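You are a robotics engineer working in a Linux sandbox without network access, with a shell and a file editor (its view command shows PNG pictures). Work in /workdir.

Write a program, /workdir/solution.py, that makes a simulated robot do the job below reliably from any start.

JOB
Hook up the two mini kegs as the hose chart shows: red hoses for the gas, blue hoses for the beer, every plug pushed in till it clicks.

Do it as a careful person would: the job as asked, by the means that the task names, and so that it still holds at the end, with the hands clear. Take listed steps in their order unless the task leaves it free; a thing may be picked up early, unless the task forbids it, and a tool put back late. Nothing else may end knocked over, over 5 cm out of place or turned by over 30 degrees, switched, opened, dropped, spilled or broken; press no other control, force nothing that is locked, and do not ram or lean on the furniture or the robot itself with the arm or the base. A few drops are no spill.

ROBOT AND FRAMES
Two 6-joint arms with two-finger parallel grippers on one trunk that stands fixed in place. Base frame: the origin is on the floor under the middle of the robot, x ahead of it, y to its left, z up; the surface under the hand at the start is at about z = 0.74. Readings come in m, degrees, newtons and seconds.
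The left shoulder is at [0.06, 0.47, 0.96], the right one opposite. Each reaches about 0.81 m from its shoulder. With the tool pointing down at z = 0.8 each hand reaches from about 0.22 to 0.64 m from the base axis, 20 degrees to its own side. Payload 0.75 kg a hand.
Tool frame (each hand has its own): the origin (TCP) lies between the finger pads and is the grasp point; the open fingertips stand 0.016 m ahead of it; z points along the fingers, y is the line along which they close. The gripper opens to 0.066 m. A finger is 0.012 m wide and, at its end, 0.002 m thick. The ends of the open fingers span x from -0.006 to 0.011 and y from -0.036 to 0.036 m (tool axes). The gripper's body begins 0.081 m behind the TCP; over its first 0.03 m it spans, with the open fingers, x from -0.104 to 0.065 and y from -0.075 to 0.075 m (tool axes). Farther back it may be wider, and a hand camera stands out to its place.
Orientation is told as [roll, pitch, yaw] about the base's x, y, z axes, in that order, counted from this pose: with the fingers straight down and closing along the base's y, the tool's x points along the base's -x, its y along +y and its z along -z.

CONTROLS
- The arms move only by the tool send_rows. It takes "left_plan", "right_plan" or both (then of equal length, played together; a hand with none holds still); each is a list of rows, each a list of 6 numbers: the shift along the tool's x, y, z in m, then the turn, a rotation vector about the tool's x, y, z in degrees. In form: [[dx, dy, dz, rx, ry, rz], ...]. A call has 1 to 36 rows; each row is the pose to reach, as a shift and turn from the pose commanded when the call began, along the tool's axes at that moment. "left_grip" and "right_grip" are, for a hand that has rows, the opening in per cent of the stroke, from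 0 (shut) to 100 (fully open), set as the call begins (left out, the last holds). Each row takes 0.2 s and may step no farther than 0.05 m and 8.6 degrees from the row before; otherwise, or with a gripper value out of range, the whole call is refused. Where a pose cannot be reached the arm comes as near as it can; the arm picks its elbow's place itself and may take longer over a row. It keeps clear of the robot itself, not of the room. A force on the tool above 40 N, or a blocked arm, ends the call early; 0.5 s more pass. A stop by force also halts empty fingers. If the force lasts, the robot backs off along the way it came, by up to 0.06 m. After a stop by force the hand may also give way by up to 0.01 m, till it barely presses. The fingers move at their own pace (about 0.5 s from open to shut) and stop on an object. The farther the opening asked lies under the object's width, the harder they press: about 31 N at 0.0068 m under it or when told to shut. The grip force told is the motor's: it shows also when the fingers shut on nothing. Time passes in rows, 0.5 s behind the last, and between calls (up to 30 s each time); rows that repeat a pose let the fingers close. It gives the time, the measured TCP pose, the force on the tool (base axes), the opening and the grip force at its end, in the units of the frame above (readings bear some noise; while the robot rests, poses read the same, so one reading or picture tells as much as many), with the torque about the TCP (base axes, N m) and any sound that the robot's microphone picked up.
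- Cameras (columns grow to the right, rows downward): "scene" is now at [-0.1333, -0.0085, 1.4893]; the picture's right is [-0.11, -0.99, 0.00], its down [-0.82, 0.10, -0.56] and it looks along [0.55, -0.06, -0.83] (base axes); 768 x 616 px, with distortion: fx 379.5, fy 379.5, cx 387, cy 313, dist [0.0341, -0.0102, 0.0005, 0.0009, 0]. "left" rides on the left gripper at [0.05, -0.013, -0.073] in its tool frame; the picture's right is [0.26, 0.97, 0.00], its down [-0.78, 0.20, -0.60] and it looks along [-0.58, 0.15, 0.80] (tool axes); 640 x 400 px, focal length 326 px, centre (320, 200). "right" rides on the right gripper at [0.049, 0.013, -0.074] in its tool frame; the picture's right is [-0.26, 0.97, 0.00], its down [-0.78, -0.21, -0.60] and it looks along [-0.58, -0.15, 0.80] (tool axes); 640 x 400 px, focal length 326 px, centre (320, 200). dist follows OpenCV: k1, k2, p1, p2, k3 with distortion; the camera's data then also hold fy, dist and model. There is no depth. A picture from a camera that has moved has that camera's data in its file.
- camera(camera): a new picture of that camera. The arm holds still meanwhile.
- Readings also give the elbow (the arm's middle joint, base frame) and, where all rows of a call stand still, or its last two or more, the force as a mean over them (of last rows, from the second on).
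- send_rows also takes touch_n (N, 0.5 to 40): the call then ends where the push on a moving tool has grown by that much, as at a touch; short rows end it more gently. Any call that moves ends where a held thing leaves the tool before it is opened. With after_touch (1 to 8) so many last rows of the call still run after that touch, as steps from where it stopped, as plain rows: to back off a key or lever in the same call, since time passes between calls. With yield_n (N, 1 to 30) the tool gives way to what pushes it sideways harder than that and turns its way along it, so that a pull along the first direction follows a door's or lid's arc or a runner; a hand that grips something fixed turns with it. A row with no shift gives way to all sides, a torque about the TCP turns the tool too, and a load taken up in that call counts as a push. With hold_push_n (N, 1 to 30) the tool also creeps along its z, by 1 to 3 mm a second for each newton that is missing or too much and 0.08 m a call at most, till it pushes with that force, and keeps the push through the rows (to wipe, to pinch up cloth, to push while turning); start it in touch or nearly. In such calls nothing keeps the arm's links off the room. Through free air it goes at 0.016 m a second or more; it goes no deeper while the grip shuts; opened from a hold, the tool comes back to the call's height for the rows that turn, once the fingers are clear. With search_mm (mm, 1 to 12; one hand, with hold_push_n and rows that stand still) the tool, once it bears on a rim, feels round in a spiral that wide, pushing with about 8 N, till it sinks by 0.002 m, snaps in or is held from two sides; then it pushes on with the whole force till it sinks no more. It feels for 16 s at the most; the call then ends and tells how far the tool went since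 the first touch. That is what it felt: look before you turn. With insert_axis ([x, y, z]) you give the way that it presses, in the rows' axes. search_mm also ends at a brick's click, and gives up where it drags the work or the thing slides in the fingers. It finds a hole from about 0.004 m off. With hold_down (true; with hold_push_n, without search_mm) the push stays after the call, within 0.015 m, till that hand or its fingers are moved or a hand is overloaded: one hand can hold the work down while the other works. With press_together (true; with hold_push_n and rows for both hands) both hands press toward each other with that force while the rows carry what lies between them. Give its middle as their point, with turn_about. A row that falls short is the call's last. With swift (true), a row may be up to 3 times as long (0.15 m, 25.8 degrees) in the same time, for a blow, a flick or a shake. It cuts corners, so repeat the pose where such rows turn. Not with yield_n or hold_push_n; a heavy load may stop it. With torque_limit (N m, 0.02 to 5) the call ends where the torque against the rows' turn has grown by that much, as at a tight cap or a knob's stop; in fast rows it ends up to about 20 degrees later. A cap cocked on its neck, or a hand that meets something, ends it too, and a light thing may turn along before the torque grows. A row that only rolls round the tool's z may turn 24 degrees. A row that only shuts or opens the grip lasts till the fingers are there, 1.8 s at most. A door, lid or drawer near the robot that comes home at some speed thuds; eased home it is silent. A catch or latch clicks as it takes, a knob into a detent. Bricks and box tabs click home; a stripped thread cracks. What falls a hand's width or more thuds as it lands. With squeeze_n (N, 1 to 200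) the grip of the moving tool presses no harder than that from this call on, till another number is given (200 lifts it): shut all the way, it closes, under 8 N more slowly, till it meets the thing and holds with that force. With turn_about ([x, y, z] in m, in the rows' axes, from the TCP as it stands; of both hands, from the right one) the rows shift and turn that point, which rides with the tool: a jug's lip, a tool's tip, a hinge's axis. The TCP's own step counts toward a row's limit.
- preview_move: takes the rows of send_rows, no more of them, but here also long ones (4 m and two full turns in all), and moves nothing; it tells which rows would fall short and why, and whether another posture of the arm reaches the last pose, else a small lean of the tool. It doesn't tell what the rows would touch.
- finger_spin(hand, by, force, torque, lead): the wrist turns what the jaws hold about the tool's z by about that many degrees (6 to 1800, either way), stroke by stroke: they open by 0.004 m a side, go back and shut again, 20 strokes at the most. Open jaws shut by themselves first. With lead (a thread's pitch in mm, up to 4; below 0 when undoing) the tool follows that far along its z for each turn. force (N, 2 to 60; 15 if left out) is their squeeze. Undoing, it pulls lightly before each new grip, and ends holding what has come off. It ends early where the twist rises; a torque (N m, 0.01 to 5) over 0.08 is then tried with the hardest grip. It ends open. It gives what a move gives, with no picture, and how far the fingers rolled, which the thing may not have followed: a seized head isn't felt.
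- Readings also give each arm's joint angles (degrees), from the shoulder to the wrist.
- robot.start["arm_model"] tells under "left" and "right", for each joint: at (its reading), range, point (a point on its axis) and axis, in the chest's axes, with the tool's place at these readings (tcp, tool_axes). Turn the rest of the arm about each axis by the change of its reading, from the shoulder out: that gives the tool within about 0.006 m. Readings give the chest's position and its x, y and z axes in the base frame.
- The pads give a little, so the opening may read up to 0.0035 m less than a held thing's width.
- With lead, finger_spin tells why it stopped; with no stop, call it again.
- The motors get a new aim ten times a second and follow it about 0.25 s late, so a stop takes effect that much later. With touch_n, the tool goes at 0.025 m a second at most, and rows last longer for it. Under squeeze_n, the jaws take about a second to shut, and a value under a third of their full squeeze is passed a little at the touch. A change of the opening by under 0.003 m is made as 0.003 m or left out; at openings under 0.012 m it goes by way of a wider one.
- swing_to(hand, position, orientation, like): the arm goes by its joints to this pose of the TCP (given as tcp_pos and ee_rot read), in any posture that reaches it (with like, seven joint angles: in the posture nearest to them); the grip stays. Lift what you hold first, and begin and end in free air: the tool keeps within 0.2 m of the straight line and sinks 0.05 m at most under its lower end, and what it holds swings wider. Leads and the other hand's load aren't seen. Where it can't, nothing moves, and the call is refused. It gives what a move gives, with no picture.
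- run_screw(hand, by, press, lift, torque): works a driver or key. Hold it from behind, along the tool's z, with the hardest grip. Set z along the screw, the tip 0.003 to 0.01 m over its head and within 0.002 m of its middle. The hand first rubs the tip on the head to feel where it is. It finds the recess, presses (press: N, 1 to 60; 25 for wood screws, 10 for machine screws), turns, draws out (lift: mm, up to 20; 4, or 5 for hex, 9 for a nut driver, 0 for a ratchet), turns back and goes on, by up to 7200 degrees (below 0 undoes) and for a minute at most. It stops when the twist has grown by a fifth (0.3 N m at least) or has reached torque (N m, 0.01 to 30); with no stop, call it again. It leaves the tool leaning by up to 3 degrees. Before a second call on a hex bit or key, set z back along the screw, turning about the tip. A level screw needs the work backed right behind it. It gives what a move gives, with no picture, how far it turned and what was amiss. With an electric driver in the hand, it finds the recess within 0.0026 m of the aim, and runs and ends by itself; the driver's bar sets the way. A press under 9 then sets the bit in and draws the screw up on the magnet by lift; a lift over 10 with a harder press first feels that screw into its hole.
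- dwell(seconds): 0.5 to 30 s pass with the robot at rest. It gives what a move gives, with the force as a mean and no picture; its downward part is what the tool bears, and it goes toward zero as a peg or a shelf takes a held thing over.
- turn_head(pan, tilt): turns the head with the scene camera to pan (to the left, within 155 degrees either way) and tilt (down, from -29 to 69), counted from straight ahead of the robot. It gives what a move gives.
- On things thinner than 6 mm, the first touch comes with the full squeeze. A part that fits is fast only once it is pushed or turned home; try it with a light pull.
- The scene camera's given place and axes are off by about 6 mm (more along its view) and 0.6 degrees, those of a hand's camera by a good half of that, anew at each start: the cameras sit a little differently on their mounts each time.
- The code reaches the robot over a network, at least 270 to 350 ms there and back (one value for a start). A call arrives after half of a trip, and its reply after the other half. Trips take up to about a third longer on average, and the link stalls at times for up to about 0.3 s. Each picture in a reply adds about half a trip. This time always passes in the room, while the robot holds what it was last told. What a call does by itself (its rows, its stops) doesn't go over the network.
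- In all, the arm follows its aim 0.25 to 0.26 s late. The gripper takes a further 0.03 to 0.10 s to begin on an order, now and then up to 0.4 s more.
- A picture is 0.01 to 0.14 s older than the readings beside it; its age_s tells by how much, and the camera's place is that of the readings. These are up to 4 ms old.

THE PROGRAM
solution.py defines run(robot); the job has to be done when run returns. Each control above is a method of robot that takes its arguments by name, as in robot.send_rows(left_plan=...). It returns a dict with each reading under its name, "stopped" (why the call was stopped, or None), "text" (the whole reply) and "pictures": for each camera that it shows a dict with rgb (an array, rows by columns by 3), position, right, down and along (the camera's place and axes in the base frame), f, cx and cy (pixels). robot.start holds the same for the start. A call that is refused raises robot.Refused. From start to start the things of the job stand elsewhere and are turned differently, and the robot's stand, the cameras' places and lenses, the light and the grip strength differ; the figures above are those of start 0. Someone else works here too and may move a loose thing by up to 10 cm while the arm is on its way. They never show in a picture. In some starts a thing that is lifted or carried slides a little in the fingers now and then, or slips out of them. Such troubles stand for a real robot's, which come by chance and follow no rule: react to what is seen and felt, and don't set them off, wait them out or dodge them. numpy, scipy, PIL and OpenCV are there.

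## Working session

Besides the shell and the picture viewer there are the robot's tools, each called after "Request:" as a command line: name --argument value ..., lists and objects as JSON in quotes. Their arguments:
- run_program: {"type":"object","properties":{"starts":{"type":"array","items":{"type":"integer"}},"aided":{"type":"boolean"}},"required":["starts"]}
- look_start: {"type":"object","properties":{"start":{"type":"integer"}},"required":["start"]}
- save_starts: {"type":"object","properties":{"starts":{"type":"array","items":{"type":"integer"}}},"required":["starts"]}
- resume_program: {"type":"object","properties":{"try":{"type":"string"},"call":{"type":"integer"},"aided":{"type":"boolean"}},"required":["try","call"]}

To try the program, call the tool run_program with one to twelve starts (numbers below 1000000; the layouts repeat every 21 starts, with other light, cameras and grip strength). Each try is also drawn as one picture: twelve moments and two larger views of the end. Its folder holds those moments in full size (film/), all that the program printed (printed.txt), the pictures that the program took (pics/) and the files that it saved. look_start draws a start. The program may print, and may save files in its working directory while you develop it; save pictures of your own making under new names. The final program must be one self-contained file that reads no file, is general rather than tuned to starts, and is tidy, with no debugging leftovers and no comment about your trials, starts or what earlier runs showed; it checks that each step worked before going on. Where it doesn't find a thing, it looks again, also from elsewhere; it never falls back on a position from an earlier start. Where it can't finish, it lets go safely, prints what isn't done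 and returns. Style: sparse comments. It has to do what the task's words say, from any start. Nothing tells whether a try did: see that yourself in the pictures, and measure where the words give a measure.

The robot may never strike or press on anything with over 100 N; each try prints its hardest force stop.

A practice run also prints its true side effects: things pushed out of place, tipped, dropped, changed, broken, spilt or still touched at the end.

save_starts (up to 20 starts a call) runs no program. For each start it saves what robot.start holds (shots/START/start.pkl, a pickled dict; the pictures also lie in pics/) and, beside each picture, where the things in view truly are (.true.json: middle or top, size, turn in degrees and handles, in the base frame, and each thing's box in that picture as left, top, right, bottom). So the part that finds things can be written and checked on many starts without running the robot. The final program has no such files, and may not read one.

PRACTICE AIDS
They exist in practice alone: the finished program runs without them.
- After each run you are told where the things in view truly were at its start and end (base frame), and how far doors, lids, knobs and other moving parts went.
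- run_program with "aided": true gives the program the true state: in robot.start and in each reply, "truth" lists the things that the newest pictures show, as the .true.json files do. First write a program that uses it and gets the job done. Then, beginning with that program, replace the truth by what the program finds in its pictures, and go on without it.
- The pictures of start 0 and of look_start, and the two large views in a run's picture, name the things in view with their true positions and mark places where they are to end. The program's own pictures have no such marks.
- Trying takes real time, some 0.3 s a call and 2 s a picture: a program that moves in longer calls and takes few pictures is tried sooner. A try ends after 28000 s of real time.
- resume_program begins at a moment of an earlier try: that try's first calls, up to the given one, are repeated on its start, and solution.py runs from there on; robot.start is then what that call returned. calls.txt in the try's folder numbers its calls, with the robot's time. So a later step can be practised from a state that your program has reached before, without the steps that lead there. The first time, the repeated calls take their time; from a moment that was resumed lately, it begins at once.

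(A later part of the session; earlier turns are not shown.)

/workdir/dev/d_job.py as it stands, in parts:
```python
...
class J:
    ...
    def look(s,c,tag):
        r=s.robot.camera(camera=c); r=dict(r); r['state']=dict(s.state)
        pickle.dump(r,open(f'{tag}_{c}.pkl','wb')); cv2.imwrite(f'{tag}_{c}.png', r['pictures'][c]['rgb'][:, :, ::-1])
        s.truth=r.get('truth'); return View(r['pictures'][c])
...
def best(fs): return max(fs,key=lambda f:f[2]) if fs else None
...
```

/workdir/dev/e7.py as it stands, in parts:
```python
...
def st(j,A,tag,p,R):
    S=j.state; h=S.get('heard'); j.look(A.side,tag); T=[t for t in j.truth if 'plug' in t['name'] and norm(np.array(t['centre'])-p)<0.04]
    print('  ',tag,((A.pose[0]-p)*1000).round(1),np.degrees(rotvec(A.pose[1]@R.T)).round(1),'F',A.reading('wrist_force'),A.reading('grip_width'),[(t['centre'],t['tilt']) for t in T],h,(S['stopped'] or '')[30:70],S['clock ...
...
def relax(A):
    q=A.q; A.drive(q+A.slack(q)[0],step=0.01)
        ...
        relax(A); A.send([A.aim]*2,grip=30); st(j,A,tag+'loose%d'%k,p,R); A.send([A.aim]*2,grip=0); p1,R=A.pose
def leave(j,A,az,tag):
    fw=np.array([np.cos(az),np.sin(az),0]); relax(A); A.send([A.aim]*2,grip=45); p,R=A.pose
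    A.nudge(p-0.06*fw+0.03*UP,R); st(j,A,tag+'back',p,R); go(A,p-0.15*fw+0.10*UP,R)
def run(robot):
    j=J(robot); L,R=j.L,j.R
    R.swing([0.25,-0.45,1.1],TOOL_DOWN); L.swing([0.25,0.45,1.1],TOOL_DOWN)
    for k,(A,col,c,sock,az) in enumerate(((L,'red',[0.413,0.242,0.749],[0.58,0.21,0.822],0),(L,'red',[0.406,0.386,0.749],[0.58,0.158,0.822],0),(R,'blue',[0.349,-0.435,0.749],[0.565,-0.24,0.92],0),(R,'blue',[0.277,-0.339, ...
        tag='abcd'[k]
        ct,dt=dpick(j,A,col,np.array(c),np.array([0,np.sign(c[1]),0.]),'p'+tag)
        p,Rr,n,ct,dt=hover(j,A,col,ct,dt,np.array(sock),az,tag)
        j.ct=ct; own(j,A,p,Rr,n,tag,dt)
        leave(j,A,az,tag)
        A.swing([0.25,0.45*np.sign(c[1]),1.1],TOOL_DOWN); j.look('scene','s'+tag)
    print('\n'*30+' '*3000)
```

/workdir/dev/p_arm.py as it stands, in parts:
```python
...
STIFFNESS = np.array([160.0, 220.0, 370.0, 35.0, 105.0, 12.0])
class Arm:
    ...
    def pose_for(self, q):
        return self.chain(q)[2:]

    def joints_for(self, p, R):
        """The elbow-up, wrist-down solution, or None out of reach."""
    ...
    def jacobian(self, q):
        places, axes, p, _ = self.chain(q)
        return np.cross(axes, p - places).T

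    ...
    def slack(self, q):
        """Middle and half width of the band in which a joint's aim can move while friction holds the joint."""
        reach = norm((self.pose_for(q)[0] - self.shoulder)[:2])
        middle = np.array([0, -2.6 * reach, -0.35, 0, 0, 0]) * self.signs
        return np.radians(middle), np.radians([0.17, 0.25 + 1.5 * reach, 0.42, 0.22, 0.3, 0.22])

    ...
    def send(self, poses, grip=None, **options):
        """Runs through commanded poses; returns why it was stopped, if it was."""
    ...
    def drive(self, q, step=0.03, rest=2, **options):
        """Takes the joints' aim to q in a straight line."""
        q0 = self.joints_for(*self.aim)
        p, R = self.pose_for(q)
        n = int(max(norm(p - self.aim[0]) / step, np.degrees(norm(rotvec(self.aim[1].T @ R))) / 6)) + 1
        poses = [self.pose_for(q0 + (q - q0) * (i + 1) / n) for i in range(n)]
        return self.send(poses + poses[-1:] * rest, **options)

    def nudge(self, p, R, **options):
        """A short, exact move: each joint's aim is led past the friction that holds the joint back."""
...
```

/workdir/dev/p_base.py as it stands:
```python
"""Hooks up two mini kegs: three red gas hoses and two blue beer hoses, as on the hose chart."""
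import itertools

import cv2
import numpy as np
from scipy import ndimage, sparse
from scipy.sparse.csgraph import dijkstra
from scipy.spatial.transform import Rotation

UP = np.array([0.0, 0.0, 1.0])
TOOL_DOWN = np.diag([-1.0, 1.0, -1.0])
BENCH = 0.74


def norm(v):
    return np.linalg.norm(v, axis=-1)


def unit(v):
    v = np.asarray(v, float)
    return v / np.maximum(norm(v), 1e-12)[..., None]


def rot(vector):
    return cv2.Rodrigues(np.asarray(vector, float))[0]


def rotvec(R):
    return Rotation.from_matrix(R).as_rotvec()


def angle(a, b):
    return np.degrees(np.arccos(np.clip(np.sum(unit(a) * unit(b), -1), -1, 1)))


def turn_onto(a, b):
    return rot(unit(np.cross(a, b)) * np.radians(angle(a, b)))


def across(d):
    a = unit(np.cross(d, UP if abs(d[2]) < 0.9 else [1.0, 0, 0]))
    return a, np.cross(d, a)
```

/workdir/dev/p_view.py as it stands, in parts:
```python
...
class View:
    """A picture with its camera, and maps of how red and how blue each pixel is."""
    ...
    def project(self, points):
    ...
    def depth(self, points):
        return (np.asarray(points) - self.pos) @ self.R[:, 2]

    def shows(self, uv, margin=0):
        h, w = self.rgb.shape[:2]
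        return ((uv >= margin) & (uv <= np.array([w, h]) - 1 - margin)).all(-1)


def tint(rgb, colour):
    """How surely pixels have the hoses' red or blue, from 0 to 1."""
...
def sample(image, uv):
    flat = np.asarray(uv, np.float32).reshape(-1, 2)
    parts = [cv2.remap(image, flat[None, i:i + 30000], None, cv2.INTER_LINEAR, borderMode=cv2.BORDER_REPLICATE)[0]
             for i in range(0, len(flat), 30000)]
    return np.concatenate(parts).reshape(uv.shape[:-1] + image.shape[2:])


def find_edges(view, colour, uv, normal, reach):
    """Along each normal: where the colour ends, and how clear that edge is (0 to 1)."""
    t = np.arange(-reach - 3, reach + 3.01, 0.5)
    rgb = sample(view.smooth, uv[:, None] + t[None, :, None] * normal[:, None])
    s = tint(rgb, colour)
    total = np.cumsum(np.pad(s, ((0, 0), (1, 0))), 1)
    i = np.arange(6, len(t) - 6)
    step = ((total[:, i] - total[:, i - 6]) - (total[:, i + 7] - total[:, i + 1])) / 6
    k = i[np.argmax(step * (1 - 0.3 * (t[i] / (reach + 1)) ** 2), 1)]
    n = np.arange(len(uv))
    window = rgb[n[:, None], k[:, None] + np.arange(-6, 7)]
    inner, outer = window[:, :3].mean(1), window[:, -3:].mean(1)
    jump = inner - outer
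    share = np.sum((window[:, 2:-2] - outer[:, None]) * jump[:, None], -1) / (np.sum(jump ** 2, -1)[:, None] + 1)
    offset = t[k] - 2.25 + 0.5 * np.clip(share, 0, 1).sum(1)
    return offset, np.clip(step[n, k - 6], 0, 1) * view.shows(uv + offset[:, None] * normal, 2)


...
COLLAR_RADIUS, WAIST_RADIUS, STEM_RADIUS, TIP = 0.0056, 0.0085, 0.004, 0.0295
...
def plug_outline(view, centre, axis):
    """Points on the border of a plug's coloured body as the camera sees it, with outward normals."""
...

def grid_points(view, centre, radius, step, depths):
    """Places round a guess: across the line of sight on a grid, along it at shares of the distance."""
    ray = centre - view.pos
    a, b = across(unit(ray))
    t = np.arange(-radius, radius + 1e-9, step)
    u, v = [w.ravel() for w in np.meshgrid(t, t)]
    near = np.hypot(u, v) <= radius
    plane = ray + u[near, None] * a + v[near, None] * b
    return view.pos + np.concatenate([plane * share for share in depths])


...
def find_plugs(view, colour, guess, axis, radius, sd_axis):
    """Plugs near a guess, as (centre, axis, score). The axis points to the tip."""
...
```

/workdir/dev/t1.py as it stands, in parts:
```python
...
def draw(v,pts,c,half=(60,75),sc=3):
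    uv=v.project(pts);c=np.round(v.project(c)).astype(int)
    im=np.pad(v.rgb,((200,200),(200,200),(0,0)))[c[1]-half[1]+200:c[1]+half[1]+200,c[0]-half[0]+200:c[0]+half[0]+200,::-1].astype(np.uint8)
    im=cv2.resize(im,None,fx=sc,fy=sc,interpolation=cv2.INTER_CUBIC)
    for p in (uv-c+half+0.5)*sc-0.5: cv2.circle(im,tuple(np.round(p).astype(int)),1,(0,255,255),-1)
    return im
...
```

```bash
cd /workdir; grep -v '^ *$' runs/014_start0/printed.txt | cut -c1-420
```

```text
a held [ 0.0036 -0.0041  0.0078] [0.8651 0.023  0.5011] 0.67 ring [0.5815 0.2113 0.8226] [-0.0438 -0.0142  0.9989] 1 tip-ring [ 0.1 -0.5  3. ] [([0.57, 0.207, 0.85], 1)]
   as [  0.2  -0.2 -10.7] [-0.  -1.3 -0. ] F [-0.6, -1.4, 3.4] 0.0164 [([0.571, 0.207, 0.837], 2)] None it sank and bears again, or is held from 38.7
   ag0_6 [  0.6  -0.2 -10.9] [-0.1 -0.4  0.2] F [-14.4, 5.3, 7.7] 0.0164 [([0.571, 0.207, 0.837], 3)] None  40.8
   ag0_12 [  0.9   0.1 -10.9] [-0.7 -0.2  0.5] F [-13.3, 3.7, 13.9] 0.0164 [([0.571, 0.207, 0.837], 3)] None  43.4
   ag0_16 [  1.    0.3 -10.9] [-0.8 -0.   0.6] F [-15.6, 6.1, 17.8] 0.0164 [([0.571, 0.207, 0.837], 4)] None  45.8
   ag0_20 [  1.1   0.5 -11.3] [-0.9  0.1  0.8] F [-9.6, 3.3, 19.8] 0.0164 [([0.571, 0.208, 0.837], 4)] None  48.0
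   ag0_24 [  1.2   0.7 -11.4] [-1.   0.2  0.9] F [-9.2, 3.7, 22.2] 0.0164 [([0.571, 0.208, 0.836], 4)] None  50.4
   ag0_28 [  1.3   0.9 -11.8] [-1.2  0.4  1. ] F [-9.6, 2.6, 27.6] 0.0164 [([0.571, 0.208, 0.836], 4)] None  52.7
   ag0_31 [  1.3   0.9 -12. ] [-1.3  0.5  1. ] F [-9.1, 2.0, 30.5] 0.0164 [([0.571, 0.208, 0.836], 4)] None  54.9
   aloose0 [  1.   -0.  -10.7] [-1.5  0.4  1. ] F [1.9, -1.1, -6.0] 0.0194 [([0.57, 0.207, 0.837], 1)] None  59.6
   ag1_6 [ 2.2  0.9 -9.8] [-0.7 -0.1  0.2] F [-12.6, 7.1, 5.9] 0.0166 [([0.571, 0.208, 0.837], 2)] None  64.1
   ag1_12 [ 2.5  1.  -9.8] [-0.8  0.   0.5] F [-11.2, 6.9, 12.1] 0.0166 [([0.571, 0.208, 0.837], 3)] None  66.6
   ag1_16 [ 2.6  1.3 -9.9] [-1.   0.1  0.6] F [-10.5, 5.2, 15.0] 0.0164 [([0.571, 0.208, 0.837], 3)] None  69.0
   ag1_20 [  2.7   1.4 -10.1] [-0.9  0.2  0.7] F [-8.5, 3.1, 18.3] 0.0164 [([0.571, 0.208, 0.837], 3)] None  71.3
   ag1_24 [  2.7   1.5 -10. ] [-1.1  0.3  0.8] F [-4.2, 1.8, 20.7] 0.0164 [([0.571, 0.208, 0.837], 4)] None  73.7
   ag1_28 [  2.9   1.6 -10.4] [-1.   0.4  0.6] F [-6.3, 1.7, 24.2] 0.0164 [([0.571, 0.208, 0.836], 4)] None  76.1
   ag1_31 [  2.8   1.7 -11. ] [-1.3  0.5  0.9] F [-3.5, 2.2, 26.5] 0.0164 [([0.571, 0.208, 0.836], 4)] None  78.3
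   aloose1 [ 3.   0.7 -9.4] [-1.4  0.5  0.7] F [1.7, -3.0, -7.1] 0.0194 [([0.57, 0.207, 0.837], 0)] None  83.0
   aback [-58.   -1.3  41.1] [-1.1 -0.8 -0.1] F [9.3, -6.6, -6.8] 0.0293 [([0.57, 0.206, 0.838], 2)] None  89.7
b held [ 0.0033 -0.004   0.0081] [0.8596 0.0049 0.511 ] 0.65 ring [0.5809 0.1602 0.8208] [-0.0373 -0.018   0.9991] 1 tip-ring [-0.4 -0.4  1.6] [([0.57, 0.155, 0.849], 2)]
   bs [-0.4 -0.4 -9.7] [-0.3 -1.4 -0.1] F [-0.4, 0.0, 1.4] 0.0164 [([0.57, 0.155, 0.837], 1)] None it sank and bears again, or is held from 128.6
   bg0_6 [ 0.4 -0.3 -9.9] [-0.  -0.3  0.3] F [-11.7, 4.7, 6.7] 0.0164 [([0.571, 0.155, 0.837], 2)] None  130.9
   bg0_12 [  0.6   0.1 -10.1] [-0.7 -0.1  0.8] F [-7.1, 0.7, 11.4] 0.0164 [([0.571, 0.155, 0.837], 2)] None  133.4
   bg0_16 [  0.5   0.4 -10.4] [-1.   0.1  1. ] F [-5.9, 0.5, 13.9] 0.0164 [([0.571, 0.155, 0.837], 2)] None  135.8
   bg0_20 [  0.6   0.5 -10.8] [-1.   0.4  1.1] F [-10.8, 4.3, 18.1] 0.0164 [([0.571, 0.155, 0.836], 2)] None  138.1
   bg0_24 [  0.1   0.9 -14.7] [-1.2  0.9  1. ] F [-4.9, 2.6, 18.1] 0.0164 [([0.571, 0.155, 0.832], 2)] snap  140.4
   bback [-58.9  -2.3  42.3] [-1.2 -1.1  0.2] F [9.0, -9.0, -7.5] 0.0293 [([0.57, 0.155, 0.832], 1)] None  146.8
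c held [0.0028 0.0017 0.0077] [ 0.8967 -0.0602  0.4384] 0.69 ring [ 0.5529 -0.2153  0.9169] [-0.0046  0.0225  0.9997] 1 tip-ring [-1.2 -1.2  2.3] [([0.574, -0.23, 0.95], 2)]
   cs [ 0.4 -1.4 -9.7] [-1.2 -0.   0.2] F [-0.1, -1.0, 0.0] 0.0164 [([0.576, -0.23, 0.94], 2)] None  it sank and bears again, or is held fro 182.6
   cg0_6 [  0.5  -2.  -10.1] [ 0.4 -0.  -0.4] F [0.8, 3.9, 4.6] 0.0164 [([0.576, -0.231, 0.94], 3)] None  184.9
   cg0_12 [  0.4  -2.2 -10.5] [ 0.6 -0.1 -0.4] F [2.9, 3.3, 8.9] 0.0164 [([0.576, -0.231, 0.939], 4)] None  187.5
   cg0_16 [ -0.4  -2.2 -11.1] [ 1.   0.2 -0.8] F [-0.5, 0.6, 13.1] 0.0164 [([0.575, -0.231, 0.939], 4)] None  189.9
   cg0_20 [ -0.4  -2.4 -11.7] [ 1.4  0.3 -0.7] F [0.5, 3.0, 18.5] 0.0164 [([0.575, -0.231, 0.939], 4)] None  192.2
   cg0_24 [ -1.1  -2.  -13.3] [ 1.6  0.7 -0.8] F [0.8, 2.1, 20.4] 0.0164 [([0.574, -0.231, 0.938], 4)] None  194.6
   cg0_28 [ -1.5  -2.  -17.2] [ 1.7  1.  -0.7] F [4.4, 3.9, 24.3] 0.0164 [([0.574, -0.231, 0.938], 4)] None  197.0
   cg0_31 [ -1.5  -2.1 -17.6] [ 1.5  0.9 -0.5] F [2.6, 4.7, 30.3] 0.0164 [([0.574, -0.231, 0.938], 5)] None  199.3
   cloose0 [ -1.3  -1.6 -15.3] [ 1.8  0.7 -0.4] F [0.1, 2.0, -5.6] 0.0194 [([0.575, -0.229, 0.939], 1)] None  204.2
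   cg1_6 [ -0.9  -1.8 -15.1] [ 0.8 -0.  -0.6] F [1.2, 2.5, 6.1] 0.0164 [([0.575, -0.231, 0.939], 3)] None  208.7
   cg1_12 [ -1.2  -1.9 -15.6] [ 0.7  0.1 -0.5] F [3.1, 4.3, 10.1] 0.0164 [([0.575, -0.231, 0.939], 3)] None  211.2
   cg1_16 [ -1.8  -1.9 -16.5] [ 0.6  0.3 -0.4] F [0.1, 0.2, 13.6] 0.0164 [([0.574, -0.231, 0.939], 5)] None  213.6
   cg1_20 [ -1.8  -1.8 -16.9] [ 1.   0.3 -0.7] F [3.6, 3.8, 18.7] 0.0164 [([0.574, -0.231, 0.939], 5)] None  215.8
   cg1_24 [ -1.7  -1.7 -17. ] [ 1.2  0.3 -0.7] F [1.6, 1.9, 23.2] 0.0164 [([0.574, -0.231, 0.939], 5)] None  218.2
   cg1_28 [ -1.7  -1.7 -17.2] [ 0.6  0.4 -0.4] F [-1.9, -2.3, 24.4] 0.0164 [([0.574, -0.231, 0.939], 5)] None  220.5
   cg1_31 [ -1.6  -1.7 -17.3] [ 0.7  0.5 -0.6] F [3.9, 6.2, 29.2] 0.0164 [([0.574, -0.231, 0.939], 5)] None  222.7
   cloose1 [ -1.7  -1.4 -14.9] [ 1.2  0.4 -0.7] F [0.2, -0.2, -6.6] 0.0194 [([0.575, -0.229, 0.939], 1)] None  228.0
   cback [-58.5   0.3  41. ] [ 1.2 -0.9 -0.1] F [10.0, 7.3, -4.7] 0.0292 [([0.575, -0.229, 0.939], 2)] None  234.7
d held [0.005  0.0018 0.0079] [0.8699 0.0143 0.4931] 0.75 ring [ 0.5649 -0.0364  0.9215] [-0.0322  0.0158  0.9994] 1 tip-ring [-1.4  1.3  1. ] [([0.585, -0.048, 0.949], 1)]
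   ds [ 0.4  0.5 -9.3] [ 0.1 -0.2  0.4] F [-0.2, 1.8, 1.6] 0.0164 [([0.586, -0.049, 0.94], 3)] None  it sank and bears again, or is held fro 271.9
   dg0_6 [ 0.4  0.2 -9.4] [0.3 0.1 0.2] F [-2.8, -2.5, 3.0] 0.0164 [([0.586, -0.049, 0.939], 3)] None  274.4
   dg0_12 [  0.1  -0.1 -10.7] [ 0.9  0.6 -0.2] F [-0.8, -2.9, 9.2] 0.0164 [([0.586, -0.049, 0.938], 2)] None  277.1
   dg0_16 [ -0.1   0.1 -12.1] [ 1.4  0.7 -0.5] F [2.3, 3.8, 15.1] 0.0164 [([0.585, -0.05, 0.937], 1)] None  279.7
   dg0_20 [ -0.4  -0.  -16.7] [ 1.3  1.2 -0.5] F [4.1, 4.5, 17.3] 0.0164 [([0.585, -0.05, 0.933], 0)] snap  282.2
   dback [-60.   -6.   45.6] [ 1.3 -1.  -0.3] F [10.7, 14.8, -2.3] 0.0293 [([0.585, -0.049, 0.933], 0)] None  288.5
```

```bash
cd /workdir/dev; python3 - <<'E'
s=open('e7.py').read()
i=s.index('def own'); k=s.index('def leave')
s=s[:i]+'''def press(A,q,n,F,side=0,turns=1):
    p,R=A.pose_for(q); mid,half=A.slack(q); Jq=A.jacobian(q); dq=A.joints_for(p-0.002*n,R)-q
    base=q+dq+mid+0.5*half*np.clip(dq/np.radians(0.1),-1,1); a,b=across(n)
    if not side: return A.drive(base+Jq.T@(-F*n)/STIFFNESS,step=0.004)
    th=np.arange(12*turns+1)*np.pi/6; r=side*np.clip(np.minimum(th,th[::-1])/1.0,0,1)
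    A.send([A.pose_for(base+Jq.T@(-F*n+s*(np.cos(t)*a+np.sin(t)*b))/STIFFNESS) for t,s in zip(th,r)])
def own(j,A,p,R,n,tag,dt,colour):
    A.send([A.aim]*3,hold_push_n=6,search_mm=3,insert_axis=list(dt)); t=j.state['clock']; st(j,A,tag+'s',p,R)
    A.aim=A.pose
    press(A,A.q,n,10); st(j,A,tag+'p',p,R)
    relax(A); A.send([A.aim]*2,grip=40); st(j,A,tag+'loose',p,R)
    p1,R1=A.pose; A.nudge(p1+0.012*n,R)
    c=p1+R1@j.ct; v=j.look(A.side,tag+'free'); c,d,s=best(find_plugs(v,colour,c,-n,0.006,4)); print('   free',(c-p1-R1@j.ct)*1000,d,s)
    top=c+0.0145*n; p2=top+0.003*n-R@[0.0125,j.ct[1],0.006]
    A.nudge(p2,R); A.send([A.aim]*2,grip=20); st(j,A,tag+'over',p2,R)
    A.nudge(p2-0.004*n,R,step=0.002); st(j,A,tag+'on',p2,R)
    press(A,A.q,n,4); st(j,A,tag+'on2',p2,R)
    A.send([A.aim]*2,grip=0); st(j,A,tag+'shut',p2,R); q=A.q
    for F,side in ((14,0),(22,0),(22,3),(28,0),(28,4),(32,5)):
        press(A,q,n,F,side)
        if st(j,A,tag+'g%d_%d'%(F,side),p2,R): return
'''+s[k:]
s=s.replace('own(j,A,p,Rr,n,tag,dt)','own(j,A,p,Rr,n,tag,dt,col)')
open('e7.py','w').write(s)
E
cat p_base.py p_view.py p_arm.py d_job.py e7.py > ../solution.py
```

```text
(no output)
```

Request:
run_program --starts '[0]' --aided true

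```text
start 0: the program crashed; ended at 229 s after 133 calls; force stops 0; side effects: none; picture: runs/015_start0/film.png
truly, at the start (base frame, m): red gas hose middle [0.421, 0.007, 0.744]; red plug middle [0.413, 0.248, 0.749], turned -180.0 degrees; red plug middle [0.429, -0.234, 0.749], turned -179.0 degrees; red gas hose middle [0.382, 0.153, 0.744]; red plug middle [0.406, 0.392, 0.749], turned 173.0 degrees; red plug middle [0.358, -0.087, 0.749], turned 173.0 degrees; red gas hose middle [0.282, 0.138, 0.744]; red plug middle [0.273, 0.379, 0.749], turned 176.0 degrees; red plug middle [0.289, -0.103, 0.749], turned 175.0 degrees; blue beer hose middle [0.303, -0.106, 0.744]; blue plug middle [0.329, 0.134, 0.749], turned 168.0 degrees; blue plug middle [0.277, -0.345, 0.749], turned 171.0 degrees; blue beer hose middle [0.347, -0.2, 0.744]; blue plug middle [0.346, 0.041, 0.749], turned -180.0 degrees; blue plug middle [0.349, -0.441, 0.749], turned -180.0 degrees; pale ale tap handle middle [0.528, -0.355, 0.895], turned to 0.0 degrees (shut 0.0, open 35.0)
truly, at the end (base frame, m): red gas hose middle [0.579, 0.114, 0.745]; red plug middle [0.686, 0.325, 0.749], turned 150.0 degrees; red plug middle [0.424, -0.069, 0.749], turned 99.0 degrees; red gas hose middle [0.532, 0.004, 0.872]; red plug middle [0.57, 0.155, 0.832], turned -2.0 degrees; red plug middle [0.415, -0.138, 0.754], turned 137.0 degrees; red gas hose middle [0.282, 0.138, 0.744]; red plug middle [0.273, 0.379, 0.749], turned 176.0 degrees; red plug middle [0.289, -0.103, 0.749], turned 175.0 degrees; blue beer hose middle [0.303, -0.106, 0.744]; blue plug middle [0.329, 0.134, 0.749], turned 168.0 degrees; blue plug middle [0.277, -0.345, 0.749], turned 170.0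 degrees; blue beer hose middle [0.561, -0.146, 0.744]; blue plug middle [0.334, -0.078, 0.749], turned -100.0 degrees; stout keg middle [0.567, -0.203, 0.831], turned -74.0 degrees; pale ale keg middle [0.58, -0.022, 0.831], turned -80.0 degrees
truly, parts that move: pale ale tap handle turns from 0 (shut) to 35 (open) degrees: 0 at the start, 0 to 0 on the way, 0 at the end; stout tap handle turns from 0 (shut) to 35 (open) degrees: 0 at the start, 0 to 0 on the way, 0 at the end
   0.8215] [-0.0425 -0.0157  0.999 ] 1 tip-ring [ 0.  -0.7  3. ] [([0.57, 0.154, 0.85], 2)]
   bs [ -0.1  -0.3 -10.1] [-0.6 -1.5 -0.1] F [-1.1, 2.1, 0.5] 0.0164 [([0.57, 0.155, 0.837], 1)] None it sank and bears again, or is held from 136.0
   bp [  0.    0.1 -10.1] [-1.  -1.3  0.4] F [-2.1, 2.7, 5.5] 0.0164 [([0.57, 0.155, 0.837], 1)] None  138.4
   bloose [ 0.  -0.1 -9.5] [-1.2 -1.1  0.6] F [0.6, -0.9, -6.4] 0.0265 [([0.57, 0.155, 0.837], 1)] None  142.1
   free [ 0.931  -0.1112 -0.1504] [-0.0059  0.022  -0.9997] 0.7145110234922759
   bover [ 2.5 -1.8  4.8] [-0.5 -0.1  0.1] F [-3.7, 2.8, -2.0] 0.0133 [([0.57, 0.155, 0.837], 1)] None  147.5
   bon [ 1.9 -0.6  3.9] [-0.7 -0.4  0.1] F [4.3, -2.5, 0.3] 0.0133 [([0.57, 0.155, 0.837], 1)] None  150.6
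   bon2 [1.1 0.  2.7] [-1.2 -0.1  0.5] F [-2.6, 1.0, -0.7] 0.0133 [([0.57, 0.155, 0.837], 1)] None  152.7
   bshut [ 1.6 -0.1  3.8] [-1.2 -0.1  0.6] F [-2.5, 1.2, 0.0] 0.0038 [([0.57, 0.155, 0.838], 1)] None  154.7
   bg14_0 [2.4 1.9 3.3] [-2.2  0.2  1.4] F [2.9, -3.1, 9.7] 0.0038 [([0.571, 0.155, 0.837], 2)] None  157.6
   bg22_0 [2.  2.9 1.9] [-2.4  0.8  1.8] F [1.4, -0.2, 16.4] 0.0038 [([0.57, 0.156, 0.836], 2)] None  160.3
   bg22_3 [ 0.9  2.5 -1.6] [-2.9  1.3  1.8] F [4.7, -2.4, 14.3] 0.0038 [] snap  164.3
   bback [-58.1  -1.1  42.8] [-1.  -1.   0.4] F [9.1, -8.3, -7.2] 0.0297 [] None  170.6
c held [0.0036 0.0016 0.0073] [ 0.861  -0.0528  0.5058] 0.7 ring [ 0.5536 -0.2151  0.9189] [-0.0106  0.0187  0.9998] 1 tip-ring [-0.8  0.3  3. ] [([0.575, -0.229, 0.951], 4)]
   cs [ -1.9   0.4 -10. ] [-0.1 -1.6  0.4] F [5.0, 4.8, 10.0] 0.0164 [([0.573, -0.229, 0.947], 14)] None  220.5
   cp [ -3.5   0.2 -11.8] [ 1.  -1.2 -0.1] F [0.7, 4.5, 16.0] 0.0164 [([0.57, -0.229, 0.946], 20)] None  223.1
   cloose [ -4.1  -1.5 -12.7] [ 1.6 -0.8 -0.6] F [3.7, 4.6, -0.1] 0.0263 [] thud  226.9
Traceback (most recent call last):
  File "solution.py", line 510, in run
    j.ct=ct; own(j,A,p,Rr,n,tag,dt,col)
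             ~~~^^^^^^^^^^^^^^^^^^^^^^^
  File "solution.py", line 491, in own
    c=p1+R1@j.ct; v=j.look(A.side,tag+'free'); c,d,s=best(find_plugs(v,colour,c,-n,0.006,4)); print('   free',(c-p1-R1@j.ct)*1000,d,s)
                                               ^^^^^
TypeError: cannot unpack non-iterable NoneType object
```

```bash
cd /workdir; grep -v '^ *$' runs/015_start0/printed.txt | cut -c1-420
```

```text
a held [ 0.0018 -0.0042  0.0132] [0.9721 0.0526 0.2287] 0.44 ring [0.5825 0.2095 0.8244] [-0.0558 -0.0071  0.9984] 0 tip-ring [-2.4 -0.4  1.1] [([0.567, 0.207, 0.848], 13)]
   as [-0.9 -0.3 -3.7] [-1.  -0.3 -0.2] F [-0.4, -1.8, 9.9] 0.0164 [([0.568, 0.207, 0.845], 27)] None  48.7
   ap [-0.8  0.2 -3.6] [-1.7 -0.2  0.5] F [-3.3, 2.8, 16.1] 0.0164 [([0.568, 0.208, 0.844], 28)] None  51.0
   aloose [-1.2  0.6 -4.9] [-1.9  0.5  1.1] F [0.5, -1.3, -0.2] 0.0266 [([0.57, 0.209, 0.841], 47)] None  54.6
   free [9.5666 0.2551 2.0746] [ 0.0663  0.0088 -0.9978] 0.16135443682253447
   aover [ 0.2  2.8 -7.3] [0.5 1.5 0.7] F [-2.4, 0.0, -5.2] 0.0167 [([0.594, 0.21, 0.87], 41)] None  60.3
   aon [ -1.8   2.4 -12.1] [0.  1.3 0.9] F [2.9, -1.0, 4.2] 0.0167 [([0.592, 0.21, 0.864], 41)] None  65.4
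   aon2 [ -3.6   5.9 -23.3] [-0.   2.9  1.7] F [-4.3, 3.2, 4.1] 0.0167 [([0.59, 0.214, 0.853], 43)] None  67.6
   ashut [ -3.6   5.8 -23.7] [0.  3.  1.7] F [-3.6, 2.9, 3.7] 0.0166 [([0.59, 0.214, 0.853], 43)] None  69.4
   ag14_0 [ -4.9  10.3 -35.9] [-0.1  4.6  3. ] F [-0.5, 2.5, 14.9] 0.0164 [] None  73.0
   ag22_0 [ -5.3  11.7 -39.8] [0.4 5.3 3. ] F [4.1, -0.9, 17.2] 0.0164 [] None  75.7
   ag22_3 [ -5.4  11.8 -39.8] [0.3 5.3 3.1] F [3.3, 1.5, 20.1] 0.0164 [] None  79.6
   ag28_0 [ -5.3  11.9 -39.8] [0.4 5.4 3.2] F [4.0, -0.9, 23.0] 0.0164 [] None  82.2
   ag28_4 [ -5.3  11.9 -39.8] [0.4 5.5 3.2] F [2.3, 0.3, 24.1] 0.0164 [] None  86.2
   ag32_5 [ -5.4  12.1 -39.9] [0.7 5.6 3.3] F [2.5, 0.7, 27.2] 0.0164 [] None  90.2
   aback [-61.7   2.7  23.2] [0.  1.4 1.1] F [8.7, -6.5, -8.1] 0.0293 [] None  96.5
b held [ 0.0028 -0.0037  0.0084] [ 0.884  -0.0059  0.4674] 0.75 ring [0.5811 0.16   0.8215] [-0.0425 -0.0157  0.999 ] 1 tip-ring [ 0.  -0.7  3. ] [([0.57, 0.154, 0.85], 2)]
   bs [ -0.1  -0.3 -10.1] [-0.6 -1.5 -0.1] F [-1.1, 2.1, 0.5] 0.0164 [([0.57, 0.155, 0.837], 1)] None it sank and bears again, or is held from 136.0
   bp [  0.    0.1 -10.1] [-1.  -1.3  0.4] F [-2.1, 2.7, 5.5] 0.0164 [([0.57, 0.155, 0.837], 1)] None  138.4
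   bloose [ 0.  -0.1 -9.5] [-1.2 -1.1  0.6] F [0.6, -0.9, -6.4] 0.0265 [([0.57, 0.155, 0.837], 1)] None  142.1
   free [ 0.931  -0.1112 -0.1504] [-0.0059  0.022  -0.9997] 0.7145110234922759
   bover [ 2.5 -1.8  4.8] [-0.5 -0.1  0.1] F [-3.7, 2.8, -2.0] 0.0133 [([0.57, 0.155, 0.837], 1)] None  147.5
   bon [ 1.9 -0.6  3.9] [-0.7 -0.4  0.1] F [4.3, -2.5, 0.3] 0.0133 [([0.57, 0.155, 0.837], 1)] None  150.6
   bon2 [1.1 0.  2.7] [-1.2 -0.1  0.5] F [-2.6, 1.0, -0.7] 0.0133 [([0.57, 0.155, 0.837], 1)] None  152.7
   bshut [ 1.6 -0.1  3.8] [-1.2 -0.1  0.6] F [-2.5, 1.2, 0.0] 0.0038 [([0.57, 0.155, 0.838], 1)] None  154.7
   bg14_0 [2.4 1.9 3.3] [-2.2  0.2  1.4] F [2.9, -3.1, 9.7] 0.0038 [([0.571, 0.155, 0.837], 2)] None  157.6
   bg22_0 [2.  2.9 1.9] [-2.4  0.8  1.8] F [1.4, -0.2, 16.4] 0.0038 [([0.57, 0.156, 0.836], 2)] None  160.3
   bg22_3 [ 0.9  2.5 -1.6] [-2.9  1.3  1.8] F [4.7, -2.4, 14.3] 0.0038 [] snap  164.3
   bback [-58.1  -1.1  42.8] [-1.  -1.   0.4] F [9.1, -8.3, -7.2] 0.0297 [] None  170.6
c held [0.0036 0.0016 0.0073] [ 0.861  -0.0528  0.5058] 0.7 ring [ 0.5536 -0.2151  0.9189] [-0.0106  0.0187  0.9998] 1 tip-ring [-0.8  0.3  3. ] [([0.575, -0.229, 0.951], 4)]
   cs [ -1.9   0.4 -10. ] [-0.1 -1.6  0.4] F [5.0, 4.8, 10.0] 0.0164 [([0.573, -0.229, 0.947], 14)] None  220.5
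   cp [ -3.5   0.2 -11.8] [ 1.  -1.2 -0.1] F [0.7, 4.5, 16.0] 0.0164 [([0.57, -0.229, 0.946], 20)] None  223.1
   cloose [ -4.1  -1.5 -12.7] [ 1.6 -0.8 -0.6] F [3.7, 4.6, -0.1] 0.0263 [] thud  226.9
Traceback (most recent call last):
  File "solution.py", line 510, in run
    j.ct=ct; own(j,A,p,Rr,n,tag,dt,col)
             ~~~^^^^^^^^^^^^^^^^^^^^^^^
  File "solution.py", line 491, in own
    c=p1+R1@j.ct; v=j.look(A.side,tag+'free'); c,d,s=best(find_plugs(v,colour,c,-n,0.006,4)); print('   free',(c-p1-R1@j.ct)*1000,d,s)
                                               ^^^^^
TypeError: cannot unpack non-iterable NoneType object
```

```bash
cd /workdir/dev; cat > t5.py <<'E'
exec(open('t1.py').read().split("if __name__")[0])
ims=[]
for run,cam,col,t,dt in (('015_start0','left','red','pac',None),('015_start0','left','red','a3',None),('015_start0','right','blue','pcc',None),('015_start0','right','blue','c3',None),('014_start0','right','blue','d3',None),('015_start0','left','red','bon',None)):
    ct=np.array([0.003,-0.004 if cam=='left' else 0.002,0.008]); dt=unit([0.86,0.01,0.51])
    r=pickle.load(open(f'../runs/{run}/{t}_{cam}.pkl','rb')); v=View(r['pictures'][cam]); S=r['state']
    p=np.array(S[cam+'_tcp_pos']); R=Rotation.from_euler('xyz',S[cam+'_ee_rot'],degrees=True).as_matrix()@TOOL_DOWN
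    fs=find_plugs(v,col,p+R@ct,R@dt,0.025,12); c,d,s=max(fs,key=lambda f:f[2])
    T=[x for x in r['truth'] if 'plug' in x['name'] and norm(np.array(x['centre'])-c)<0.04]
    print(t,'ct',((c-p)@R*1000).round(1),d@R,d,round(s,2),[x['tilt'] for x in T])
    ims.append(draw(v,np.vstack([plug_outline(v,c,d)[0],c+TIP*d]),c+0.002*d,(56,110),4))
cv2.imwrite('../v/m.png',cv2.resize(np.vstack([np.hstack(ims[:3]),np.hstack(ims[3:])]),None,fx=0.75,fy=0.75,interpolation=cv2.INTER_AREA))
E
python3 t5.py
```

```text
pac ct [ 3.1 -3.8  8.1] [ 0.9767 -0.0265  0.213 ] [-0.0784  0.9473  0.3107] 0.73 [91]
a3 ct [ 1.3 -4.1 13. ] [0.9982 0.029  0.0521] [-0.1516 -0.0226 -0.9882] 0.51 [13]
pcc ct [2.7 2.  6.8] [0.8549 0.0157 0.5185] [ 0.0374 -0.999  -0.0232] 0.79 [90]
c3 ct [3.5 1.6 7.3] [ 0.8501 -0.0545  0.5239] [ 0.0349 -0.0208 -0.9992] 0.7 [4]
d3 ct [5.  1.8 7.9] [0.8725 0.0153 0.4883] [ 0.0116 -0.0137 -0.9998] 0.76 [1]
bon ct [28.1 -2.5 15.5] [0.6665 0.0529 0.7436] [ 0.3923  0.0623 -0.9177] 0.45 [1]
```

View /workdir/v/m.png

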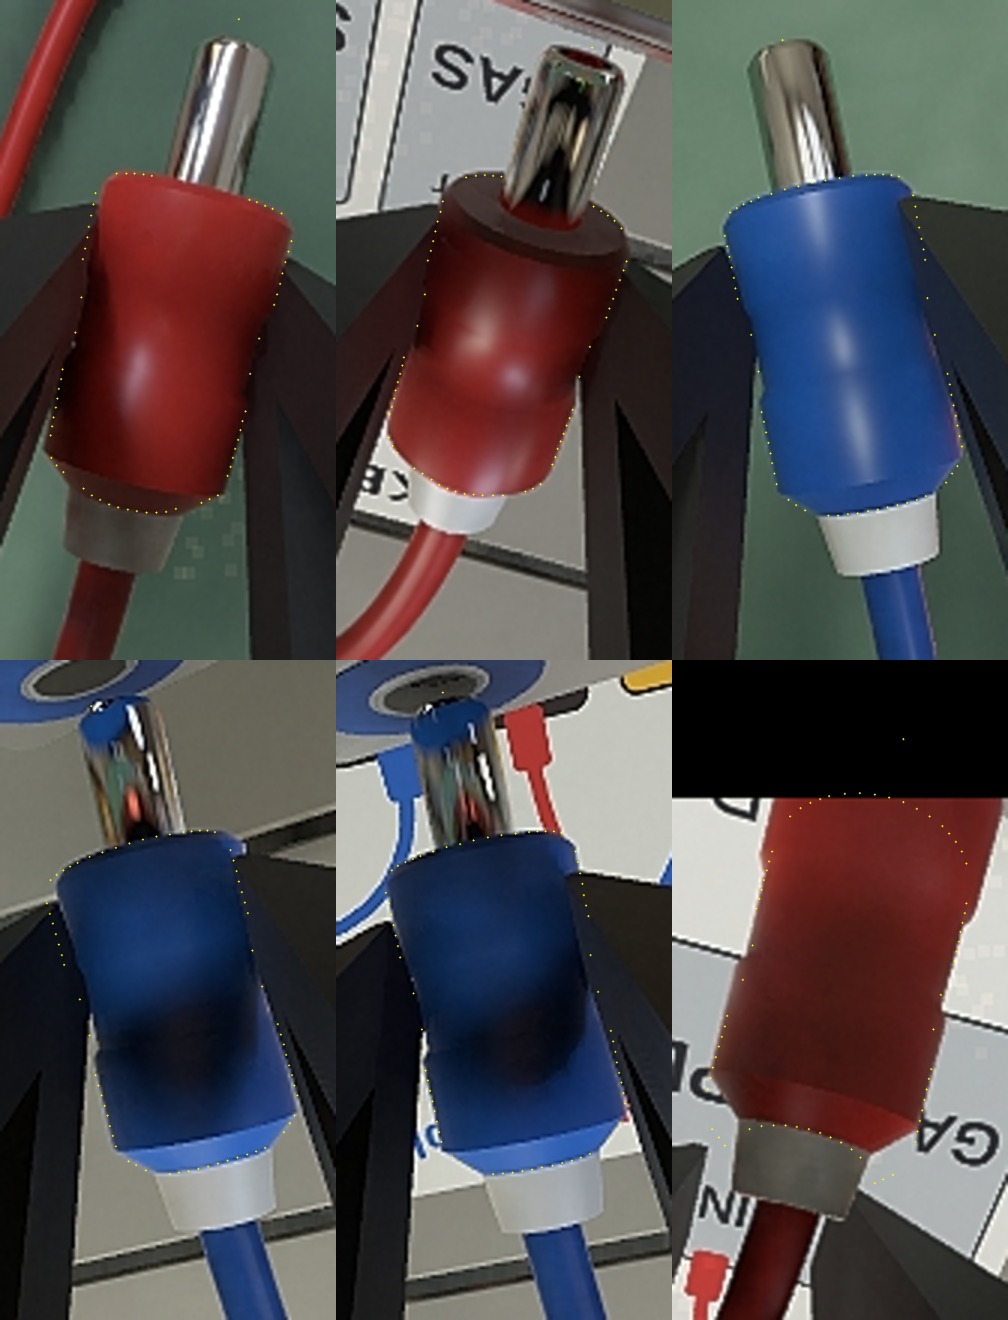

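```bash
cd /workdir/dev; python3 - <<'E'
s=open('p_view.py').read()
i=s.index('def find_edges'); k=s.index('def grid_points')
new='''def edge_profiles(view, colour, uv, normal, coloured, reach):
    """How clear an edge is (0 to 1) at each half pixel along each normal, and where exactly it lies."""
    t = np.arange(-reach - 2.5, reach + 2.51, 0.5)
    line = uv[:, None] + t[None, :, None] * normal[:, None]
    tangent = (normal[:, ::-1] * [1, -1])[:, None]
    rgb = sum(sample(view.smooth, line + k * tangent) for k in (-1, 0, 1)) / 3
    i = np.arange(5, len(t) - 5)
    slope = norm(rgb[:, 2:] - rgb[:, :-2])
    before, here, after = slope[:, i - 2], slope[:, i - 1], slope[:, i]
    peak = (here >= before) & (here > after)
    place = t[i] + 0.25 * (after - before) / np.where(peak, 2 * here - before - after + 1e-6, np.inf)
    clear = 1 - np.exp(-(here / (3 + 0.04 * norm(rgb[:, i]))) ** 2)
    s = tint(rgb, colour)
    drop = (s[:, i - 5] + s[:, i - 3] - s[:, i + 3] - s[:, i + 5]) / 2
    clear = clear * np.where(coloured[:, None], np.clip(2 * drop, 0, 1), 1)
    return place, clear * peak * view.shows(line[:, i], 1)


def fit_outline(view, colour, outline, centre, axis, sd_axis, reach, prior=None):
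    """Moves a model with a centre and an axis till its outline lies on the picture's edges."""
    prior = axis if prior is None else prior
    stiff = np.r_[np.full(3, 1 / 0.01), np.full(2, 1 / np.radians(sd_axis)), 1 / 0.1] ** 2
    swell = score = 0.0
    for reach in (reach, reach, max(2, reach // 2), 2, 2):
        if view.depth(centre) < 0.04:
            return centre, axis, 0.0
        points, tangents, outward, coloured = outline(view, centre, axis)
        uv = view.project(points)
        normal = unit(view.project(points + 1e-5 * tangents) - uv)[:, ::-1] * [1, -1]
        normal *= np.sign(np.sum(normal * (view.project(points + 1e-5 * outward) - uv), 1))[:, None]
        place, clear = edge_profiles(view, colour, uv, normal, coloured, reach)
        a, b = across(axis)
        arm = points - centre
        moves = [np.broadcast_to(e, arm.shape) for e in np.eye(3)] + [np.cross(a, arm), np.cross(b, arm)]
        J = [np.sum((view.project(points + 1e-5 * m) - uv) * normal, 1) / 1e-5 for m in moves]
        J = np.column_stack(J + [coloured])
        back = np.cross(axis, prior)
        pull = stiff * np.r_[0, 0, 0, back @ a, back @ b, -swell]
        place = place - swell * coloured[:, None]
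        x = np.zeros(6)
        for share in (1, 0.7, 0.5, 0.35, 0.25, 0.2):
            width = share * reach
            miss = place - (J @ x)[:, None]
            near = clear * np.exp(-0.5 * (miss / width) ** 2)
            near *= np.where(coloured, 1, min(1, 0.8 / width))[:, None] / (near.sum(1, keepdims=True) + 0.2) / width
            x = np.linalg.solve(J.T @ (J * near.sum(1)[:, None]) + np.diag(stiff), J.T @ (near * place).sum(1) + pull)
        centre, axis, swell = centre + x[:3], rot(x[3] * a + x[4] * b) @ axis, swell + x[5]
        match = (clear * np.exp(-0.5 * (miss / 0.7) ** 2)).max(1)
        score = match.mean() * min(1, 2 * match[coloured].mean())
    DEBUG.update(points=points, miss=miss[np.arange(len(miss)), near.argmax(1)], match=match, J=J, normal=normal, swell=swell)
    return centre, axis, float(score)


DEBUG = {}
# A plug's profile: (place along the axis from the middle of its coloured body towards the tip, radius).
PROFILE = 0.001 * np.array([(29.5, 0), (29.5, 3.1), (28.6, 4), (14.5, 4), (14.5, 8.4), (13.9, 9), (7, 9), (3.5, 8.5), (0, 8.5),
                            (-3.5, 9), (-11.8, 9), (-14.5, 6.2), (-14.5, 5.6), (-20.2, 5), (-20.2, 0)])
BODY = (np.arange(14) >= 3) & (np.arange(14) <= 11)
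RIMS = np.array([1, 2, 3, 4, 5, 10, 11, 12, 13])
SIDES = {2: 9, 5: 6, 7: 2, 9: 7, 10: 3, 12: 4}
TIP = 0.0295
RING_RADII = 0.011, 0.0055


def plug_outline(view, centre, axis, held=False):
    """Visible points on a plug's outline and colour borders, with tangents and outward directions."""
    eye = view.pos - centre
    e1 = unit(eye - (eye @ axis) * axis)
    frame = np.array([axis, e1, np.cross(axis, e1)])
    eye = frame @ eye
    run = unit(np.diff(PROFILE, axis=0))
    normals = run[:, ::-1] * [1, -1]

    def spun(flat, phi):
        return np.stack([flat[..., 0] + 0 * phi, flat[..., 1] * np.cos(phi), flat[..., 1] * np.sin(phi)], -1)

    rim = np.concatenate([np.full(int(PROFILE[k, 1] * 4400), k) for k in RIMS])
    phi = np.concatenate([(np.arange(n) + 0.5) * 2 * np.pi / n for n in np.bincount(rim)[RIMS]])
    points = spun(PROFILE[rim], phi)
    first, second = [np.sum(spun(normals[k], phi) * (eye - points), 1) > 0 for k in (rim - 1, rim)]
    border = BODY[rim - 1] != BODY[rim]
    keep = np.where(border, first & second, first != second)
    forward = np.where(border, BODY[rim], second)
    parts = [(points[keep], spun(np.array([0, 1.0]), phi + np.pi / 2)[keep],
              spun(np.where(forward[:, None], -run[rim], run[rim - 1]), phi)[keep], (BODY[rim] | border)[keep], rim[keep])]
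    face = np.repeat(list(SIDES), list(SIDES.values()))
    share = np.concatenate([(np.arange(n) + 0.5) / n for n in SIDES.values()])[:, None]
    flat = PROFILE[face] * (1 - share) + PROFILE[face + 1] * share
    cos = (np.sum(normals[face] * flat, 1) - normals[face, 0] * eye[0]) / (normals[face, 1] * max(eye[1], 1e-4))
    keep = (np.abs(cos) < 0.98) & ~(held & BODY[face] & (flat[:, 0] > -0.005))
    for sign in (1, -1):
        phi = sign * np.arccos(np.clip(cos, -1, 1))
        parts.append([v[keep] for v in (spun(flat, phi), spun(run[face], phi), spun(normals[face], phi), BODY[face], 100+face)])
    points, tangents, outward, coloured, ids = [np.concatenate(v) for v in zip(*parts)]
    sight = points[:, None] + unit(eye - points)[:, None] * np.arange(0.001, 0.04, 0.0015)[:, None]
    inside = np.interp(-sight[..., 0], -PROFILE[:, 0], PROFILE[:, 1]) - 0.0003 > norm(sight[..., 1:])
    seen = ~inside.any(1)
    DEBUG.update(ids=ids[seen], frame=frame, local=points[seen])
    return centre + points[seen] @ frame, tangents[seen] @ frame, outward[seen] @ frame, coloured[seen]


def held_outline(view, centre, axis):
    return plug_outline(view, centre, axis, held=True)


def ring_outline(view, centre, axis):
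    a, b = across(axis)
    phi = np.r_[np.arange(64) / 64, np.arange(24) / 24][:, None] * 2 * np.pi
    out = np.cos(phi) * a + np.sin(phi) * b
    radius, sign = np.repeat([RING_RADII, (1, -1)], (64, 24), 1)[..., None]
    return centre + radius * out, np.cross(axis, out), sign * out, np.ones(len(out), bool)


'''
open('p_view.py','w').write(s[:i]+new+s[k:])
E
cat > t6.py <<'E'
exec(open('t1.py').read().split("if __name__")[0])
import glob
def rd(f):
    r=pickle.load(open(f,'rb')); cam=list(r['pictures'])[0]; v=View(r['pictures'][cam]); S=r['state']
    return r,cam,v,np.array(S[cam+'_tcp_pos']),Rotation.from_euler('xyz',S[cam+'_ee_rot'],degrees=True).as_matrix()@TOOL_DOWN
if __name__=='__main__':
  ims=[]
  for run,t,col in (('015_start0','pac_left','red'),('015_start0','a3_left','red'),('015_start0','pcc_right','blue'),('015_start0','c3_right','blue'),('014_start0','d3_right','blue'),('014_start0','b3_left','red')):
    r,cam,v,p,R=rd(f'../runs/{run}/{t}.pkl')
    ct=np.array([0.003,-0.004 if cam=='left' else 0.002,0.008]); dt=unit([0.86,0.01,0.51])
    fs=[]; t0=time.time()
    for k in (-0.3,0,0.3): fs.append(fit_outline(v,col,held_outline,p+R@ct,R@rot([0,k,0])@dt,15,8))
    t0=time.time()-t0
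    for c,d,s in fs: print(t,((c-p)@R*1000).round(1),(d@R).round(3),round(s,2),round(t0,2))
    c,d,s=max(fs,key=lambda f:f[2])
    ims.append(draw(v,held_outline(v,c,d)[0],c+0.004*d,(56,110),4))
  cv2.imwrite('../v/m.png',cv2.resize(np.vstack([np.hstack(ims[:3]),np.hstack(ims[3:])]),None,fx=0.75,fy=0.75,interpolation=cv2.INTER_AREA))
E
python3 t6.py
```

```text
pac_left [ 2.5 -3.8  8.5] [0.835 0.021 0.55 ] 0.62 0.02
pac_left [ 2.5 -3.8  8.5] [0.836 0.021 0.548] 0.63 0.02
pac_left [ 2.5 -3.8  8.5] [0.837 0.02  0.546] 0.63 0.02
a3_left [-1.8 -3.7 18.3] [0.882 0.055 0.468] 0.54 0.02
a3_left [-1.5 -3.6 17.8] [0.896 0.06  0.439] 0.55 0.02
a3_left [-0.4 -3.8 16.2] [0.926 0.062 0.371] 0.55 0.02
pcc_right [2.3 1.9 7. ] [0.81  0.007 0.586] 0.67 0.02
pcc_right [2.3 1.9 7. ] [0.81  0.007 0.586] 0.67 0.02
pcc_right [2.3 1.9 7. ] [0.81  0.007 0.586] 0.67 0.02
c3_right [3.4 2.1 7.3] [0.817 0.005 0.576] 0.72 0.02
c3_right [3.7 2.1 7.1] [0.846 0.011 0.534] 0.73 0.02
c3_right [3.4 2.1 7.3] [0.819 0.005 0.574] 0.73 0.02
d3_right [5.  1.7 7.8] [0.852 0.015 0.523] 0.68 0.02
d3_right [5.  1.8 7.8] [0.852 0.015 0.524] 0.67 0.02
d3_right [5.2 1.7 7.6] [0.871 0.013 0.492] 0.67 0.02
b3_left [ 2.9 -4.1  8.7] [0.828 0.021 0.56 ] 0.65 0.02
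b3_left [ 2.9 -4.1  8.7] [0.828 0.021 0.56 ] 0.65 0.02
b3_left [ 3.2 -4.2  8.4] [0.854 0.016 0.52 ] 0.66 0.02
```

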